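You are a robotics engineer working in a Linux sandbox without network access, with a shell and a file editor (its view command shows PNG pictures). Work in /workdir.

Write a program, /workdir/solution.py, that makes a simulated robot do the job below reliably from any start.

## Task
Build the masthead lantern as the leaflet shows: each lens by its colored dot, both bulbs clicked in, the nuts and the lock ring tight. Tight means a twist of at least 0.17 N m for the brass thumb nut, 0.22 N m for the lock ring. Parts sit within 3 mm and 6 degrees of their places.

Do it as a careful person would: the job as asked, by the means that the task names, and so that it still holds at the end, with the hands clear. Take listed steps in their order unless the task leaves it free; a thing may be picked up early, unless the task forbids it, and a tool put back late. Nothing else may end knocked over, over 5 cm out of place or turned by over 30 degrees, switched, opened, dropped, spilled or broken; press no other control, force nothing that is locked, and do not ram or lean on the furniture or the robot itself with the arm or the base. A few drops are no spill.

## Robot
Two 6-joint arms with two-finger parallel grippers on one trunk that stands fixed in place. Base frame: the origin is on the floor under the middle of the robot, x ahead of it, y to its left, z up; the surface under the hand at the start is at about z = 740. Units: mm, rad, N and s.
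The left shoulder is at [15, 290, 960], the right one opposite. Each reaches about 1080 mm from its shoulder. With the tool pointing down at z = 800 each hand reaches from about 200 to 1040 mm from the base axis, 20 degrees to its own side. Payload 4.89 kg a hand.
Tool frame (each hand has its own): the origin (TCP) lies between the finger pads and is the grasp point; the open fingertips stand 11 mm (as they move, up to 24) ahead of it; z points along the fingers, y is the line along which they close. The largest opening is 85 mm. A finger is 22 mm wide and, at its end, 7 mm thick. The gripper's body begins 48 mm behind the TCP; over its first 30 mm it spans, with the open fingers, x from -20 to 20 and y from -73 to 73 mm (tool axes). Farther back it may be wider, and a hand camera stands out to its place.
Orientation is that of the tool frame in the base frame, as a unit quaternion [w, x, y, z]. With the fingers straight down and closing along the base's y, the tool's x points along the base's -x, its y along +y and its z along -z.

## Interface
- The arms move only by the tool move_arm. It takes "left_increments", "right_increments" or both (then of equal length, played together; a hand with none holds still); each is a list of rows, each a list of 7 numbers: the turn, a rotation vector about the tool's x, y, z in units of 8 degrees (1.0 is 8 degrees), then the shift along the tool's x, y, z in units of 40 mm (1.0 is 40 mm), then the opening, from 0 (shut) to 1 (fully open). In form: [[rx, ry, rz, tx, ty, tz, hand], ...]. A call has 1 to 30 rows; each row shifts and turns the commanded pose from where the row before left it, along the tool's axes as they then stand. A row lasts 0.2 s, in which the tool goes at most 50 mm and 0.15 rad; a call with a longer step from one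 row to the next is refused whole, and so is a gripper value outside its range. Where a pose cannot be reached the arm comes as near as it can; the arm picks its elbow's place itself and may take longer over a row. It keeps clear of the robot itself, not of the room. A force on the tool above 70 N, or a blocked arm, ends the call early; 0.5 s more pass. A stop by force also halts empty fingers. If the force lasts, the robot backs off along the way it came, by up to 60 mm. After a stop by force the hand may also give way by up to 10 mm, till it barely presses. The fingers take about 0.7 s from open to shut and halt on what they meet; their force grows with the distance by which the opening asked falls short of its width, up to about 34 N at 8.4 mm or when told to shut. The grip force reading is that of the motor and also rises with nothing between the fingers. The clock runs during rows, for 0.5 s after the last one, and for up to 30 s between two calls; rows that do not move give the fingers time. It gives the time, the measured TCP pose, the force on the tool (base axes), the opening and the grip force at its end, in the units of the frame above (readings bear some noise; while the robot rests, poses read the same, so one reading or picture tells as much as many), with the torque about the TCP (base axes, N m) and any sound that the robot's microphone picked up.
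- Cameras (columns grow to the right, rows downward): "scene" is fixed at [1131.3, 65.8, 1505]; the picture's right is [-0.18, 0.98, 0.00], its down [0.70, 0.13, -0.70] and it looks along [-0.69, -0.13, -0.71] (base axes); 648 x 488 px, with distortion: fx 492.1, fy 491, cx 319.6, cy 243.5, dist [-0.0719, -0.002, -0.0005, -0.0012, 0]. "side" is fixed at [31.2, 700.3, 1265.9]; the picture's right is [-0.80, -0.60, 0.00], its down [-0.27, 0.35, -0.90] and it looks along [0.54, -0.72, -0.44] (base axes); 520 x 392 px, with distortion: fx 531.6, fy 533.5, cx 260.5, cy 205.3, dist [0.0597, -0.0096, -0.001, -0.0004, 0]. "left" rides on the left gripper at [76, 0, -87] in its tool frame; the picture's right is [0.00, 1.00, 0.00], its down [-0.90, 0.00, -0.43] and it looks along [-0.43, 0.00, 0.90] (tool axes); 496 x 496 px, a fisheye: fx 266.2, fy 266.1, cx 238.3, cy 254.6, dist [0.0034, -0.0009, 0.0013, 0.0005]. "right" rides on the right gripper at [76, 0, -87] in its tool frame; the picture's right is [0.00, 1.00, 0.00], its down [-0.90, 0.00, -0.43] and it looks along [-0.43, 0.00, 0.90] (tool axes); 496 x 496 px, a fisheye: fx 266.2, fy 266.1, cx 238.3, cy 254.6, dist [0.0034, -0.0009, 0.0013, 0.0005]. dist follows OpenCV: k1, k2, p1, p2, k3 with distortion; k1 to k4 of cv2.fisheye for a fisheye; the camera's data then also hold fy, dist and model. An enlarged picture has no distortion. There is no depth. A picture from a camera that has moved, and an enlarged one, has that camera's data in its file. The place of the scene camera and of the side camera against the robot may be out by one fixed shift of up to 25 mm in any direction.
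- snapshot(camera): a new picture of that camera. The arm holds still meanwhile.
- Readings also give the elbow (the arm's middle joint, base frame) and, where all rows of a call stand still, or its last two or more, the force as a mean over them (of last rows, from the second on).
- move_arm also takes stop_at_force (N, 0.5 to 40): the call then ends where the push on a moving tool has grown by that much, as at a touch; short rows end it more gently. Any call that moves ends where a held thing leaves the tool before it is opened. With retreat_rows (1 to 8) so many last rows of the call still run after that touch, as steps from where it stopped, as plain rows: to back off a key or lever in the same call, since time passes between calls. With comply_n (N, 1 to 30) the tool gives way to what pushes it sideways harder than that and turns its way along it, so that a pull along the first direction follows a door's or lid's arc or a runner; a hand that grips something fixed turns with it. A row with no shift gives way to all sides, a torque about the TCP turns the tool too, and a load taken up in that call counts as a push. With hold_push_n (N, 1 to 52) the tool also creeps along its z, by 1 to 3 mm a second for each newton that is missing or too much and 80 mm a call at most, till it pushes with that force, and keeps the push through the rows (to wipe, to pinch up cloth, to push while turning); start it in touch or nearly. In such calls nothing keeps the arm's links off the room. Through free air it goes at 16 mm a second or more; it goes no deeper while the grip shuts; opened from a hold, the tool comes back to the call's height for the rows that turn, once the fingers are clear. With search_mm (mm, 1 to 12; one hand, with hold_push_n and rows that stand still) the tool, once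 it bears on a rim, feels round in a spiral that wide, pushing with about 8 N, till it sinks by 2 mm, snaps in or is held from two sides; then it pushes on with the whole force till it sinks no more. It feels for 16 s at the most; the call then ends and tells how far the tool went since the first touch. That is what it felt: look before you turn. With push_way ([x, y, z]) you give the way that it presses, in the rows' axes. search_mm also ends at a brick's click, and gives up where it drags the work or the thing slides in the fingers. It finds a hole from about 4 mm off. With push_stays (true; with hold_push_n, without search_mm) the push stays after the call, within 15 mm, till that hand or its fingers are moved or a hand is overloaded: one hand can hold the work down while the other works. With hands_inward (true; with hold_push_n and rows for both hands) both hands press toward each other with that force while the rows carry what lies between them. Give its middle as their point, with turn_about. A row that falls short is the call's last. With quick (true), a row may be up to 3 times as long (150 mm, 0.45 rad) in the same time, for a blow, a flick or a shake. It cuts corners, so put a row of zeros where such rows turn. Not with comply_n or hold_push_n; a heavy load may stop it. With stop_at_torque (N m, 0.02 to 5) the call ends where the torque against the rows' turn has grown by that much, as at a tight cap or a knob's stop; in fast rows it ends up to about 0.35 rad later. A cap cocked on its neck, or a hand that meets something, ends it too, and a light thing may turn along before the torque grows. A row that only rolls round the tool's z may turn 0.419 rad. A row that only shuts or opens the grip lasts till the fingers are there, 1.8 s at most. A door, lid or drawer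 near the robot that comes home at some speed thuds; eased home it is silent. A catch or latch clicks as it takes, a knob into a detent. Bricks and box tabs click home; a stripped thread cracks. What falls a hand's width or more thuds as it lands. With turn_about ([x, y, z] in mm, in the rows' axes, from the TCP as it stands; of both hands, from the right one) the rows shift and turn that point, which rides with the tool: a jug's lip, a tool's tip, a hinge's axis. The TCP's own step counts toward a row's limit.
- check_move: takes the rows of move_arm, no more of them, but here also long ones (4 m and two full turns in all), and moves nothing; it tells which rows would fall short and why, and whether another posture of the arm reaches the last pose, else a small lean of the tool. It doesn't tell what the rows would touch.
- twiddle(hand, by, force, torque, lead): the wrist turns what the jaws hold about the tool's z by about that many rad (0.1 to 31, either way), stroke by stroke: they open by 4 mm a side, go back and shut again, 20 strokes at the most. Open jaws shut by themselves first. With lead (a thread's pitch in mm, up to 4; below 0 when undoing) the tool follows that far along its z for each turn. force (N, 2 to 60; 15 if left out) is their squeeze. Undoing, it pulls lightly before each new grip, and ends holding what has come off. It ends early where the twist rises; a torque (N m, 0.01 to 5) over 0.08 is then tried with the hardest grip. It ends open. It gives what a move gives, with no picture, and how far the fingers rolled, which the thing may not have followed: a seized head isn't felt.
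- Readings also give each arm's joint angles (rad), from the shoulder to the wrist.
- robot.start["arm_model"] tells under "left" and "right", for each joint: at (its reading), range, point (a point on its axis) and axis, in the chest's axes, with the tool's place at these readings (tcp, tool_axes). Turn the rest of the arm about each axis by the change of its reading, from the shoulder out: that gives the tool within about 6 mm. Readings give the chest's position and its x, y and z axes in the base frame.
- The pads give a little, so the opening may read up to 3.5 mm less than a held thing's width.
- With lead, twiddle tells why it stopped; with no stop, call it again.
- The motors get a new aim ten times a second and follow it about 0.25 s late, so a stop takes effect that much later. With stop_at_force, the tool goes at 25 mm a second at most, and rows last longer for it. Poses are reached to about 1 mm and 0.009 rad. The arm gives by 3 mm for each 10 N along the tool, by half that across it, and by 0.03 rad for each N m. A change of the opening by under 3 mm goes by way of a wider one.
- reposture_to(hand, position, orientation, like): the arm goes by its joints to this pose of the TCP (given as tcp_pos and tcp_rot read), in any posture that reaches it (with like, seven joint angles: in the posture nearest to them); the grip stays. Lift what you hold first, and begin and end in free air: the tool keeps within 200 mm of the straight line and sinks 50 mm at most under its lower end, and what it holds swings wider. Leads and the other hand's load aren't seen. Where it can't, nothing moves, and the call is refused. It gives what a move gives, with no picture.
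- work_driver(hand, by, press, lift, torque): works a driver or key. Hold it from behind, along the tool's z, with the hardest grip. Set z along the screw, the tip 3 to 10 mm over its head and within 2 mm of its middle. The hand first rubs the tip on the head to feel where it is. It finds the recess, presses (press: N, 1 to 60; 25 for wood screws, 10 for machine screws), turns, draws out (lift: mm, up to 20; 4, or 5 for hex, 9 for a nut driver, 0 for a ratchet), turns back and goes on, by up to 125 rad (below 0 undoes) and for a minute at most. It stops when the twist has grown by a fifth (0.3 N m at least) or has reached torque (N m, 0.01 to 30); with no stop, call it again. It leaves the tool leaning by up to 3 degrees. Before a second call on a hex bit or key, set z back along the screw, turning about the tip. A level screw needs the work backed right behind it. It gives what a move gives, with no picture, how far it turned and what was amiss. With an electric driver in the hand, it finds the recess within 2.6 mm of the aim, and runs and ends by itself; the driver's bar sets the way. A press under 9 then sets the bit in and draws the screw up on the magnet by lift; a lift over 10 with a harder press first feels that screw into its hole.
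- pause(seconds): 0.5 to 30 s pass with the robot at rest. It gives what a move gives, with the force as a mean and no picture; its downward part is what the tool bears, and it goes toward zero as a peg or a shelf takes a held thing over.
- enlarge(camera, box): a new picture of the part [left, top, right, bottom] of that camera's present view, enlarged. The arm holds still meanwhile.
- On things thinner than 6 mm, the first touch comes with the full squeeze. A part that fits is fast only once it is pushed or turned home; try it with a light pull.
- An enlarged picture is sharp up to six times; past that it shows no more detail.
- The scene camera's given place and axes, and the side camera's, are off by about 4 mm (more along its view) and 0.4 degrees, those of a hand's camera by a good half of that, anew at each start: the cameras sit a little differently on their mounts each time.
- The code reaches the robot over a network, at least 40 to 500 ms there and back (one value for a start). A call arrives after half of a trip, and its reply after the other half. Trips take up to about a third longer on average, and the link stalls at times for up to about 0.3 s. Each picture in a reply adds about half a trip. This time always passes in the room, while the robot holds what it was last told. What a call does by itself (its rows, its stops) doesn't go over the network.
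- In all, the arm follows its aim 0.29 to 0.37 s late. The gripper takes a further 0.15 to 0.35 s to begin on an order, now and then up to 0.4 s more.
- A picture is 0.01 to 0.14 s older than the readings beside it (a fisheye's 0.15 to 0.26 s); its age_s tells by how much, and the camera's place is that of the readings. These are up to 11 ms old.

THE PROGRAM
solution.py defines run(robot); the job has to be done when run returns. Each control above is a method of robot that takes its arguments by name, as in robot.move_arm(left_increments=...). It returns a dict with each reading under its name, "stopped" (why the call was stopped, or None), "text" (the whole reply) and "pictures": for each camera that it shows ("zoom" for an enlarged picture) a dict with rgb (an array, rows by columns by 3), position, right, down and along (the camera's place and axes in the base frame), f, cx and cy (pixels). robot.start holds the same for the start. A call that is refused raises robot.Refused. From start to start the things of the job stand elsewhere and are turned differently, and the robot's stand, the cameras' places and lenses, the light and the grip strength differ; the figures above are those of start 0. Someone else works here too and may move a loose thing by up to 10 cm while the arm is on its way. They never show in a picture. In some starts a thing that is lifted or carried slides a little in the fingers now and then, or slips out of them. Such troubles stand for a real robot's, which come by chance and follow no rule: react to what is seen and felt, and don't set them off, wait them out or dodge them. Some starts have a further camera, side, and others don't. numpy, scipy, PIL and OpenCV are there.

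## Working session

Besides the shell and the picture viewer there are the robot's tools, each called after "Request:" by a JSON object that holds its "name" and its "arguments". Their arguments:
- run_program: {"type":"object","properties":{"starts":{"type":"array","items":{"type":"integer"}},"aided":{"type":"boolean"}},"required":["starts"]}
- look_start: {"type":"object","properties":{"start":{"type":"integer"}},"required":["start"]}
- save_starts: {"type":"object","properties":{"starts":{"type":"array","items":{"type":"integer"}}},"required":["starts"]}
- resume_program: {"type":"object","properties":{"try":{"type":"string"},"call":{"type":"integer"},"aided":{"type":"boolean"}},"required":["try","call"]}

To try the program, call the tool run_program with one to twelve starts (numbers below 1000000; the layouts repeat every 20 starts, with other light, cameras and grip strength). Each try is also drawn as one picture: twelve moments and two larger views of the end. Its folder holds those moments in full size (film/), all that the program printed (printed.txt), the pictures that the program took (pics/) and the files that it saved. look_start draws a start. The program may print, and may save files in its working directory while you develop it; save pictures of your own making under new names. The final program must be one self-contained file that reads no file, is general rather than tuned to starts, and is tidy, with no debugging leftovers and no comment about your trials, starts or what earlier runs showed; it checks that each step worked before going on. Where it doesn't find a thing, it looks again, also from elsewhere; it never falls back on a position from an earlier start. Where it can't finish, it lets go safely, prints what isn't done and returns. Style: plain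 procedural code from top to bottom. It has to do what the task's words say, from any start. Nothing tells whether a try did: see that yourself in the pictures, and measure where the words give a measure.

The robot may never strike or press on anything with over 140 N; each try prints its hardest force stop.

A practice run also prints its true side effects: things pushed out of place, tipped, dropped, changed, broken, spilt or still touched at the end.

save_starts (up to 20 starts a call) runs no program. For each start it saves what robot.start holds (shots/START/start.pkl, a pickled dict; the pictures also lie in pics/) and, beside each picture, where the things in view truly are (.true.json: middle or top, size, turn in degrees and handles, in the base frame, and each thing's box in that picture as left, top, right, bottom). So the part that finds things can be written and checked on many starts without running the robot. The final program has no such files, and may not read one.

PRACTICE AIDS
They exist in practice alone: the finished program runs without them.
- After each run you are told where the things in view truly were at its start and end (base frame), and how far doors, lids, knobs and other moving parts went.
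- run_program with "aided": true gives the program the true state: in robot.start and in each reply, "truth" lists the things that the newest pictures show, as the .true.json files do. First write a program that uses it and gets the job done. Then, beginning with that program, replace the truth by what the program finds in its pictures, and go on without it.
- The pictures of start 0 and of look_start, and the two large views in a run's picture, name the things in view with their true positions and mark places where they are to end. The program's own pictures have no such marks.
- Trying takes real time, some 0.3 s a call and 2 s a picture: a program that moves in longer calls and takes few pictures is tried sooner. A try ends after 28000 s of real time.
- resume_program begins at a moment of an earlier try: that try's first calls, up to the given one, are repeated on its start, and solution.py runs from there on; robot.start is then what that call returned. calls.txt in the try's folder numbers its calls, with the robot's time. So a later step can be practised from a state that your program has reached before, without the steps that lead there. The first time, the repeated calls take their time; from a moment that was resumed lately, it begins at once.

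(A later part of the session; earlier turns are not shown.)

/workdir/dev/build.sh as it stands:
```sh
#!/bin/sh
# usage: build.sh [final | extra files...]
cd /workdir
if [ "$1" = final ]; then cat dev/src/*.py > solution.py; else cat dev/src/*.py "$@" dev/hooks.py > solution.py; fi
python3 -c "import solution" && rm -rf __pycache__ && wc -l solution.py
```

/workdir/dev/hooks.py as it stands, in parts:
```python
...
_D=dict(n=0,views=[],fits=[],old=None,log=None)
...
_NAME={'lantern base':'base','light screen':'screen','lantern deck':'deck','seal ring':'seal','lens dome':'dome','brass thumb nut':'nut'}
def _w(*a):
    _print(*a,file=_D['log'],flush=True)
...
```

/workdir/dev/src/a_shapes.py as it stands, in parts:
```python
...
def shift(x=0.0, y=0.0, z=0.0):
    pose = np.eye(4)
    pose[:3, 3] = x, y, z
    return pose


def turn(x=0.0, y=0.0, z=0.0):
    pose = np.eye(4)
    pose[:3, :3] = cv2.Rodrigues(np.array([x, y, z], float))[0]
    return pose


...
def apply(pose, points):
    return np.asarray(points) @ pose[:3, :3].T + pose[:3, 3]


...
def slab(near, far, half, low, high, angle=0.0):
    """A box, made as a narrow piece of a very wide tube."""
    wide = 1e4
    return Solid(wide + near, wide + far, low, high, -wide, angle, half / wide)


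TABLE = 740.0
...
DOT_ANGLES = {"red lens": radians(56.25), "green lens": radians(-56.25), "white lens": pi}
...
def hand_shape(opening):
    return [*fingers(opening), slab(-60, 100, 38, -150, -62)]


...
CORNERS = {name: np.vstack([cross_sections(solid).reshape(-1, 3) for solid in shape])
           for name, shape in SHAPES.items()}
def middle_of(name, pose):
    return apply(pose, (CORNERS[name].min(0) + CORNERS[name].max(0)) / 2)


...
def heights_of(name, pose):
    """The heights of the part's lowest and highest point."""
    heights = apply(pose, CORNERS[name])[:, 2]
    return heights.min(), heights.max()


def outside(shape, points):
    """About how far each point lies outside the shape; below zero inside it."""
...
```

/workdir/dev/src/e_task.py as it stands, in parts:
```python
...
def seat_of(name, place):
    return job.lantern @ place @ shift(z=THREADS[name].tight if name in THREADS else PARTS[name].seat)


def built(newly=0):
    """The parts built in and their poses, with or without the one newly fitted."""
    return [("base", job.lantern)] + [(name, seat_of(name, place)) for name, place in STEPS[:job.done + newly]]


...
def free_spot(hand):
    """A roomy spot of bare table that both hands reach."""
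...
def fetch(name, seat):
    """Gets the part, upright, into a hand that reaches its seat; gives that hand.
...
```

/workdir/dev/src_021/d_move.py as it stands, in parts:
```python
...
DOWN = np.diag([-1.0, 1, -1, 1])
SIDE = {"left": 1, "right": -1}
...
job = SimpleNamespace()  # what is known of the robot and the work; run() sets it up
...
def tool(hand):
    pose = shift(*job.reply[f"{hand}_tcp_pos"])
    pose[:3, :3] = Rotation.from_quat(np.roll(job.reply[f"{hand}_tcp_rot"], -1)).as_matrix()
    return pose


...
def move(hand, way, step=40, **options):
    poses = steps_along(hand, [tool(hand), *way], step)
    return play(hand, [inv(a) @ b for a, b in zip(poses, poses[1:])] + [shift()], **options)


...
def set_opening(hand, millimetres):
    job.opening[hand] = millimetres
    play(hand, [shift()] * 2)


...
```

```bash
cd /workdir; cat > dev/x_lie.py <<'P'


# ======== experiment: lay each of some parts on its side first
_LAID = set()
_build_in = build_in
def build_in(name, place):
    _D['cap'] = 700
    if job.done in (4, 5, 6, 8, 11, 13, 14) and job.done not in _LAID:
        spot = free_spot("left" if name in DOT_ANGLES else "right")
        hand = fetch(name, seat_of(name, place))
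        _LAID.add(job.done)
        hold = job.holds[hand]
        at = turn(x=-1.15 * SIDE[hand]) @ turn(z=0 if name in DOT_ANGLES else pi / 2 * SIDE[hand]) @ DOWN
        part = at @ hold.pose
        at = shift(*(spot - middle_of(name, part)[:2]), TABLE + 25 - heights_of(name, part)[0]) @ at
        at[2, 3] = max(at[2, 3], TABLE + 70)
        lantern = np.vstack([apply(p, CORNERS[n]) for n, p in built()])
        while outside(hand_shape(30) + [slab(-70, 70, 70, -330, -140)], apply(inv(at), lantern)).min() < 15:
            at[2, 3] += 5
        try:
            move(hand, [shift(z=990 - tool(hand)[2, 3]) @ tool(hand), shift(z=990 - at[2, 3]) @ at, at], 25)
        except Setback as s:
            _w("LAY", s)
        job.holds.pop(hand, None)
        set_opening(hand, hold.width + 25)
        move(hand, [shift(z=20) @ tool(hand) @ shift(z=-50)], 10)
        move(hand, [shift(z=120) @ tool(hand)], 20)
        job.last_spot = spot
        _w("PRINT laid", name, int(at[2, 3]), [(t["centre"], t["tilt"]) for t in job.reply["truth"] if _NAME.get(t["name"], t["name"]) == name and (name != 'nut' or t['tilt'] > 5)])
    return _build_in(name, place)
P
dev/build.sh dev/x_lie.py
```

```text
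1369 solution.py
```

Request:
{"name": "run_program", "arguments": {"starts": [47,60,61,63,70,73], "aided": true}}

```text
start 47: the program ran to its end; ended at 1880 s after 891 calls; force stops 0; side effects: lantern nut is still touched; picture: runs/022_start47/film.png
truly, at the start (base frame, mm): lantern base middle [612.0, 108.0, 779.0], turned -62.0 degrees; light screen middle [412.0, 216.0, 764.0], turned -103.0 degrees; light screen middle [697.0, -87.0, 764.0], turned -5.0 degrees; light screen middle [451.0, -99.0, 764.0], turned 124.0 degrees; red lens middle [534.0, 261.0, 764.0], turned -84.0 degrees; green lens middle [411.0, 471.0, 764.0], turned -153.0 degrees; white lens middle [441.0, 345.0, 764.0], turned 171.0 degrees; lantern deck middle [579.0, 404.0, 763.0], turned 130.0 degrees; seal ring middle [611.0, -61.0, 744.0], turned -173.0 degrees; lens dome middle [677.0, -293.0, 760.0], turned 131.0 degrees; wide bulb middle [675.0, -123.0, 758.0], turned -84.0 degrees; slim bulb middle [467.0, -290.0, 759.0], turned 111.0 degrees; brass thumb nut middle [428.0, -13.0, 748.0], turned 175.0 degrees; brass thumb nut middle [396.0, -66.0, 748.0], turned 124.0 degrees; brass thumb nut middle [452.0, -199.0, 748.0], turned -18.0 degrees; lock ring middle [792.0, -65.0, 752.0], turned 153.0 degrees
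truly, at the end (base frame, mm): lantern base middle [610.0, 106.0, 779.0], turned -60.0 degrees; light screen middle [606.0, 148.0, 778.0], turned 97.0 degrees; light screen middle [574.0, 85.0, 778.0], turned -151.0 degrees; light screen middle [643.0, 81.0, 778.0], turned -37.0 degrees; red lens middle [608.0, 62.0, 778.0], turned -93.0 degrees; green lens middle [570.0, 127.0, 778.0], turned 154.0 degrees; white lens middle [646.0, 127.0, 778.0], turned 30.0 degrees; lantern deck middle [610.0, 107.0, 825.0], turned -60.0 degrees; seal ring middle [611.0, -61.0, 744.0], turned -173.0 degrees; lens dome middle [677.0, -293.0, 760.0], turned 131.0 degrees; wide bulb middle [610.0, 106.0, 779.0], turned -113.0 degrees; slim bulb middle [467.0, -290.0, 759.0], turned 111.0 degrees; brass thumb nut middle [558.0, 76.0, 878.0], turned -45.0 degrees; brass thumb nut middle [396.0, -66.0, 748.0], turned 124.0 degrees; brass thumb nut middle [452.0, -199.0, 748.0], turned -18.0 degrees; lock ring middle [792.0, -65.0, 752.0], turned 153.0 degrees
ABORTED at step 8

start 60: the program ran to its end; ended at 2387 s after 1099 calls; force stops 0; side effects: lantern nut on the floor; picture: runs/022_start60/film.png
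truly, at the start (base frame, mm): lantern base middle [544.0, 50.0, 779.0], turned -157.0 degrees; light screen middle [541.0, -196.0, 778.0], turned 93.0 degrees; light screen middle [453.0, -112.0, 764.0], turned 86.0 degrees; light screen middle [633.0, -397.0, 764.0], turned -27.0 degrees; red lens middle [518.0, 233.0, 764.0], turned -40.0 degrees; green lens middle [475.0, 331.0, 764.0], turned -30.0 degrees; white lens middle [399.0, 220.0, 764.0], turned -145.0 degrees; lantern deck middle [667.0, 307.0, 763.0], turned -122.0 degrees; seal ring middle [679.0, -121.0, 744.0], turned -118.0 degrees; lens dome middle [626.0, -223.0, 760.0], turned -101.0 degrees; wide bulb middle [481.0, -278.0, 758.0], turned -8.0 degrees; slim bulb middle [385.0, -392.0, 759.0], turned 91.0 degrees; brass thumb nut middle [367.0, -98.0, 748.0], turned 107.0 degrees; brass thumb nut middle [404.0, -150.0, 748.0], turned -15.0 degrees; brass thumb nut middle [422.0, -305.0, 748.0], turned 76.0 degrees; lock ring middle [635.0, -315.0, 752.0], turned -149.0 degrees
truly, at the end (base frame, mm): lantern base middle [543.0, 50.0, 779.0], turned -157.0 degrees; light screen middle [585.0, 50.0, 778.0], turned 0.0 degrees; light screen middle [513.0, 20.0, 778.0], turned -135.0 degrees; light screen middle [527.0, 89.0, 778.0], turned 113.0 degrees; red lens middle [499.0, 58.0, 778.0], turned 169.0 degrees; green lens middle [567.0, 87.0, 778.0], turned 56.0 degrees; white lens middle [559.0, 13.0, 778.0], turned -67.0 degrees; lantern deck middle [543.0, 49.0, 825.0], turned -157.0 degrees; seal ring middle [679.0, -121.0, 744.0], turned -118.0 degrees; lens dome middle [626.0, -223.0, 760.0], turned -101.0 degrees; wide bulb middle [543.0, 50.0, 779.0], turned 81.0 degrees;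 slim bulb middle [385.0, -392.0, 759.0], turned 91.0 degrees; brass thumb nut middle [519.0, 105.0, 816.0], turned 82.0 degrees; brass thumb nut middle [501.0, 7.0, 816.0], turned -40.0 degrees; brass thumb nut middle [-514.0, -765.0, 8.0], turned -75.0 degrees; lock ring middle [635.0, -315.0, 752.0], turned -149.0 degrees
ABORTED at step 10

start 61: the program ran to its end; ended at 3352 s after 1454 calls; force stops 0; side effects: lantern leaflet is still touched; picture: runs/022_start61/film.png
truly, at the start (base frame, mm): lantern base middle [582.0, 196.0, 779.0], turned 14.0 degrees; light screen middle [568.0, 47.0, 764.0], turned 169.0 degrees; light screen middle [406.0, 212.0, 764.0], turned 30.0 degrees; light screen middle [435.0, 72.0, 764.0], turned 58.0 degrees; red lens middle [532.0, 325.0, 764.0], turned -112.0 degrees; green lens middle [358.0, 423.0, 764.0], turned -15.0 degrees; white lens middle [394.0, 306.0, 764.0], turned 164.0 degrees; lantern deck middle [475.0, 463.0, 763.0], turned -87.0 degrees; seal ring middle [647.0, -9.0, 744.0], turned 82.0 degrees; lens dome middle [537.0, -283.0, 760.0], turned -92.0 degrees; wide bulb middle [357.0, -47.0, 758.0], turned -147.0 degrees; slim bulb middle [490.0, -196.0, 759.0], turned 7.0 degrees; brass thumb nut middle [462.0, -22.0, 748.0], turned 83.0 degrees; brass thumb nut middle [427.0, -132.0, 748.0], turned -128.0 degrees; brass thumb nut middle [375.0, 34.0, 748.0], turned 141.0 degrees; lock ring middle [647.0, -134.0, 752.0], turned -124.0 degrees
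truly, at the end (base frame, mm): lantern base middle [581.0, 197.0, 779.0], turned 13.0 degrees; light screen middle [615.0, 221.0, 778.0], turned 36.0 degrees; light screen middle [540.0, 203.0, 778.0], turned 171.0 degrees; light screen middle [591.0, 156.0, 778.0], turned -77.0 degrees; red lens middle [623.0, 182.0, 778.0], turned -19.0 degrees; green lens middle [551.0, 164.0, 778.0], turned -132.0 degrees; white lens middle [572.0, 236.0, 778.0], turned 102.0 degrees; lantern deck middle [581.0, 197.0, 825.0], turned 14.0 degrees; seal ring middle [581.0, 197.0, 836.0], turned 106.0 degrees; lens dome middle [425.0, 26.0, 760.0], turned -158.0 degrees; wide bulb middle [581.0, 197.0, 779.0], turned -148.0 degrees; slim bulb middle [581.0, 197.0, 851.0], turned 35.0 degrees; brass thumb nut middle [629.0, 232.0, 816.0], turned 48.0 degrees; brass thumb nut middle [521.0, 206.0, 816.0], turned -105.0 degrees; brass thumb nut middle [595.0, 138.0, 816.0], turned 96.0 degrees; lock ring middle [647.0, -134.0, 752.0], turned -124.0 degrees
ABORTED at step 13

start 63: the program ran to its end; ended at 2624 s after 1352 calls; force stops 0; side effects: lantern nut on the floor; picture: runs/022_start63/film.png
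truly, at the start (base frame, mm): lantern base middle [516.0, 61.0, 779.0], turned -101.0 degrees; light screen middle [361.0, -210.0, 764.0], turned -83.0 degrees; light screen middle [727.0, -198.0, 764.0], turned 62.0 degrees; light screen middle [420.0, -331.0, 764.0], turned -112.0 degrees; red lens middle [690.0, 131.0, 764.0], turned -86.0 degrees; green lens middle [484.0, 383.0, 764.0], turned 144.0 degrees; white lens middle [394.0, 225.0, 764.0], turned -145.0 degrees; lantern deck middle [650.0, 397.0, 763.0], turned -163.0 degrees; seal ring middle [643.0, -152.0, 744.0], turned 3.0 degrees; lens dome middle [721.0, -11.0, 760.0], turned 68.0 degrees; wide bulb middle [467.0, -321.0, 758.0], turned 33.0 degrees; slim bulb middle [596.0, -258.0, 759.0], turned 11.0 degrees; brass thumb nut middle [393.0, 1.0, 748.0], turned -131.0 degrees; brass thumb nut middle [361.0, -134.0, 748.0], turned -146.0 degrees; brass thumb nut middle [372.0, -251.0, 748.0], turned -49.0 degrees; lock ring middle [622.0, -325.0, 752.0], turned -73.0 degrees
truly, at the end (base frame, mm): lantern base middle [514.0, 60.0, 779.0], turned -101.0 degrees; light screen middle [523.0, 19.0, 778.0], turned -78.0 degrees; light screen middle [473.0, 68.0, 778.0], turned 170.0 degrees; light screen middle [537.0, 95.0, 778.0], turned 57.0 degrees; red lens middle [483.0, 28.0, 778.0], turned -134.0 degrees; green lens middle [498.0, 102.0, 778.0], turned 112.0 degrees; white lens middle [554.0, 53.0, 778.0], turned -10.0 degrees; lantern deck middle [514.0, 60.0, 825.0], turned -101.0 degrees; seal ring middle [643.0, -152.0, 744.0], turned 3.0 degrees; lens dome middle [721.0, -11.0, 760.0], turned 68.0 degrees; wide bulb middle [514.0, 60.0, 779.0], turned 34.0 degrees; slim bulb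 middle [596.0, -258.0, 759.0], turned 11.0 degrees; brass thumb nut middle [455.0, 72.0, 816.0], turned 166.0 degrees; brass thumb nut middle [1251.0, 171.0, 12.0], turned 179.0 degrees; brass thumb nut middle [526.0, 2.0, 816.0], turned -80.0 degrees; lock ring middle [622.0, -325.0, 752.0], turned -73.0 degrees
ABORTED at step 10

start 70: the program ran to its end; ended at 3757 s after 1521 calls; force stops 0; side effects: lantern leaflet is still touched; picture: runs/022_start70/film.png
truly, at the start (base frame, mm): lantern base middle [502.0, 87.0, 779.0], turned -90.0 degrees; light screen middle [306.0, -156.0, 764.0], turned -31.0 degrees; light screen middle [360.0, -7.0, 764.0], turned 136.0 degrees; light screen middle [360.0, -252.0, 764.0], turned 50.0 degrees; red lens middle [430.0, 217.0, 764.0], turned 60.0 degrees; green lens middle [280.0, 250.0, 764.0], turned -176.0 degrees; white lens middle [336.0, 263.0, 764.0], turned -5.0 degrees; lantern deck middle [481.0, 451.0, 763.0], turned 179.0 degrees; seal ring middle [626.0, 45.0, 744.0], turned -79.0 degrees; lens dome middle [317.0, 88.0, 760.0], turned -141.0 degrees; wide bulb middle [409.0, -318.0, 758.0], turned 172.0 degrees; slim bulb middle [403.0, -357.0, 759.0], turned -45.0 degrees; brass thumb nut middle [344.0, -23.0, 748.0], turned 23.0 degrees; brass thumb nut middle [345.0, -75.0, 748.0], turned 10.0 degrees; brass thumb nut middle [297.0, -106.0, 748.0], turned 89.0 degrees; lock ring middle [593.0, -229.0, 752.0], turned 84.0 degrees
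truly, at the end (base frame, mm): lantern base middle [502.0, 86.0, 779.0], turned -92.0 degrees; light screen middle [460.0, 87.0, 778.0], turned 178.0 degrees; light screen middle [520.0, 124.0, 778.0], turned 65.0 degrees; light screen middle [516.0, 47.0, 778.0], turned -69.0 degrees; red lens middle [476.0, 49.0, 778.0], turned -125.0 degrees; green lens middle [479.0, 124.0, 778.0], turned 121.0 degrees; white lens middle [542.0, 85.0, 778.0], turned -2.0 degrees; lantern deck middle [502.0, 86.0, 825.0], turned -93.0 degrees; seal ring middle [502.0, 86.0, 836.0], turned -18.0 degrees; lens dome middle [593.0, -138.0, 760.0], turned -122.0 degrees; wide bulb middle [502.0, 86.0, 779.0], turned 125.0 degrees; slim bulb middle [502.0, 86.0, 851.0], turned 142.0 degrees; brass thumb nut middle [527.0, 141.0, 816.0], turned -5.0 degrees; brass thumb nut middle [523.0, 30.0, 816.0], turned -65.0 degrees; brass thumb nut middle [442.0, 88.0, 816.0], turned -133.0 degrees; lock ring middle [593.0, -229.0, 752.0], turned 84.0 degrees
ABORTED at step 13

start 73: the program ran to its end; ended at 2826 s after 1293 calls; force stops 0; side effects: none; picture: runs/022_start73/film.png
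truly, at the start (base frame, mm): lantern base middle [559.0, 65.0, 779.0], turned -116.0 degrees; light screen middle [608.0, -321.0, 764.0], turned 64.0 degrees; light screen middle [420.0, -155.0, 764.0], turned 98.0 degrees; light screen middle [668.0, -238.0, 764.0], turned 6.0 degrees; red lens middle [510.0, 237.0, 764.0], turned 87.0 degrees; green lens middle [430.0, 361.0, 764.0], turned 142.0 degrees; white lens middle [313.0, 229.0, 764.0], turned 29.0 degrees; lantern deck middle [580.0, 342.0, 763.0], turned -92.0 degrees; seal ring middle [612.0, -107.0, 744.0], turned -140.0 degrees; lens dome middle [399.0, 144.0, 760.0], turned 174.0 degrees; wide bulb middle [314.0, -253.0, 758.0], turned 56.0 degrees; slim bulb middle [482.0, -339.0, 759.0], turned 132.0 degrees; brass thumb nut middle [341.0, -49.0, 748.0], turned 3.0 degrees; brass thumb nut middle [351.0, -108.0, 748.0], turned -153.0 degrees; brass thumb nut middle [360.0, -285.0, 748.0], turned -86.0 degrees; lock ring middle [579.0, -214.0, 752.0], turned -74.0 degrees
truly, at the end (base frame, mm): lantern base middle [559.0, 65.0, 779.0], turned -116.0 degrees; light screen middle [591.0, 93.0, 778.0], turned 40.0 degrees; light screen middle [556.0, 23.0, 778.0], turned -92.0 degrees; light screen middle [522.0, 84.0, 778.0], turned 153.0 degrees; red lens middle [520.0, 42.0, 778.0], turned -149.0 degrees; green lens middle [554.0, 110.0, 778.0], turned 98.0 degrees; white lens middle [595.0, 47.0, 778.0], turned -26.0 degrees; lantern deck middle [560.0, 65.0, 825.0], turned -116.0 degrees; seal ring middle [559.0, 65.0, 836.0], turned -141.0 degrees; lens dome middle [367.0, -87.0, 760.0], turned -75.0 degrees; wide bulb middle [559.0, 65.0, 779.0], turned 56.0 degrees; slim bulb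 middle [560.0, 65.0, 851.0], turned -173.0 degrees; brass thumb nut middle [604.0, 105.0, 816.0], turned -25.0 degrees; brass thumb nut middle [555.0, 5.0, 816.0], turned 180.0 degrees; brass thumb nut middle [506.0, 91.0, 816.0], turned 46.0 degrees; lock ring middle [579.0, -214.0, 752.0], turned -74.0 degrees
ABORTED at step 13
```

```bash
cd /workdir && ./sm 022 && wc -l dev/src/*.py
```

```text
== 022_start47 END t 1879.4 cpu 81
  4: laid red lens 810 [([414.0, 78.0, 751.0], 90)]
  5: laid green lens 810 [([405.0, 134.0, 751.0], 90)]
  6: laid white lens 810 [([417.0, 134.0, 764.0], 0)]
  7: the deck slipped out of the fingers.
  8: laid nut 810 [([429.0, 125.0, 748.0], 180)]
      5   8: the nut does not go down on its seat.
  8: ABORTED at step 8
== 022_start60 END t 2386.2 cpu 67
  4: laid red lens 810 [([377.0, -32.0, 751.0], 90)]
  5: laid green lens 810 [([382.0, -25.0, 764.0], 0)]
  6: laid white lens 811 [([402.0, -45.0, 756.0], 90)]
  8: laid nut 810 [([395.0, -13.0, 752.0], 90)]
      6   10: the fingers did not close on the nut.
  10: the nut slipped out of the fingers.
      2   10: no nut was found.
  10: ABORTED at step 10
== 022_start61 END t 3351.3 cpu 105
  4: laid red lens 810 [([407.0, -345.0, 751.0], 90)]
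  5: laid green lens 810 [([552.0, 366.0, 751.0], 90)]
  6: laid white lens 810 [([408.0, 116.0, 764.0], 0)]
      2   7: the deck slipped out of the fingers.
  8: laid nut 810 [([429.0, 130.0, 752.0], 90)]
      4   8: the fingers did not close on the nut.
  8: the nut slipped out of the fingers.
  11: laid slim bulb 810 [([422.0, 152.0, 748.0], 90)]
  13: laid dome 810 [([425.0, 26.0, 760.0], 180)]
      4   13: no dome was found.
  13: ABORTED at step 13
== 022_start63 END t 2623.8 cpu 63
  4: laid red lens 810 [([508.0, 254.0, 751.0], 90)]
  5: laid green lens 810 [([533.0, 233.0, 764.0], 0)]
  6: laid white lens 811 [([514.0, 259.0, 764.0], 0)]
  8: laid nut 875 [([454.0, 232.0, 752.0], 90)]
      8   8: the fingers did not close on the nut.
  8: the nut slipped out of the fingers.
      6   10: no nut was found.
  10: ABORTED at step 10
== 022_start70 END t 3756.4 cpu 134
  4: laid red lens 840 [([587.0, -74.0, 751.0], 90)]
  5: laid green lens 840 [([594.0, -106.0, 751.0], 90)]
  6: laid white lens 835 [([563.0, -104.0, 756.0], 90)]
  8: laid nut 810 [([594.0, -112.0, 748.0], 180)]
  8: the nut does not go down on its seat.
  8: the nut moved as the fingers closed.
  8: the nut does not go down on its seat.
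  11: laid slim bulb 810 [([591.0, -27.0, 748.0], 90)]
  11: the fingers did not close on the slim bulb.
  13: laid dome 810 [([593.0, -138.0, 760.0], 180)]
      4   13: no dome was found.
  13: ABORTED at step 13
== 022_start73 END t 2826.0 cpu 101
  4: laid red lens 810 [([339.0, 40.0, 751.0], 90)]
  4: the red lens sits askew in the fingers.
  5: laid green lens 810 [([341.0, 60.0, 751.0], 90)]
  6: laid white lens 810 [([352.0, 30.0, 764.0], 0)]
  8: laid nut 810 [([373.0, -1.0, 748.0], 180)]
  11: laid slim bulb 810 [([370.0, 40.0, 748.0], 90)]
  13: laid dome 810 [([367.0, -87.0, 760.0], 180)]
      4   13: no dome was found.
  13: ABORTED at step 13
  223 dev/src/a_shapes.py
  145 dev/src/b_fit.py
  161 dev/src/c_find.py
  187 dev/src/d_move.py
  548 dev/src/e_task.py
 1264 total
```

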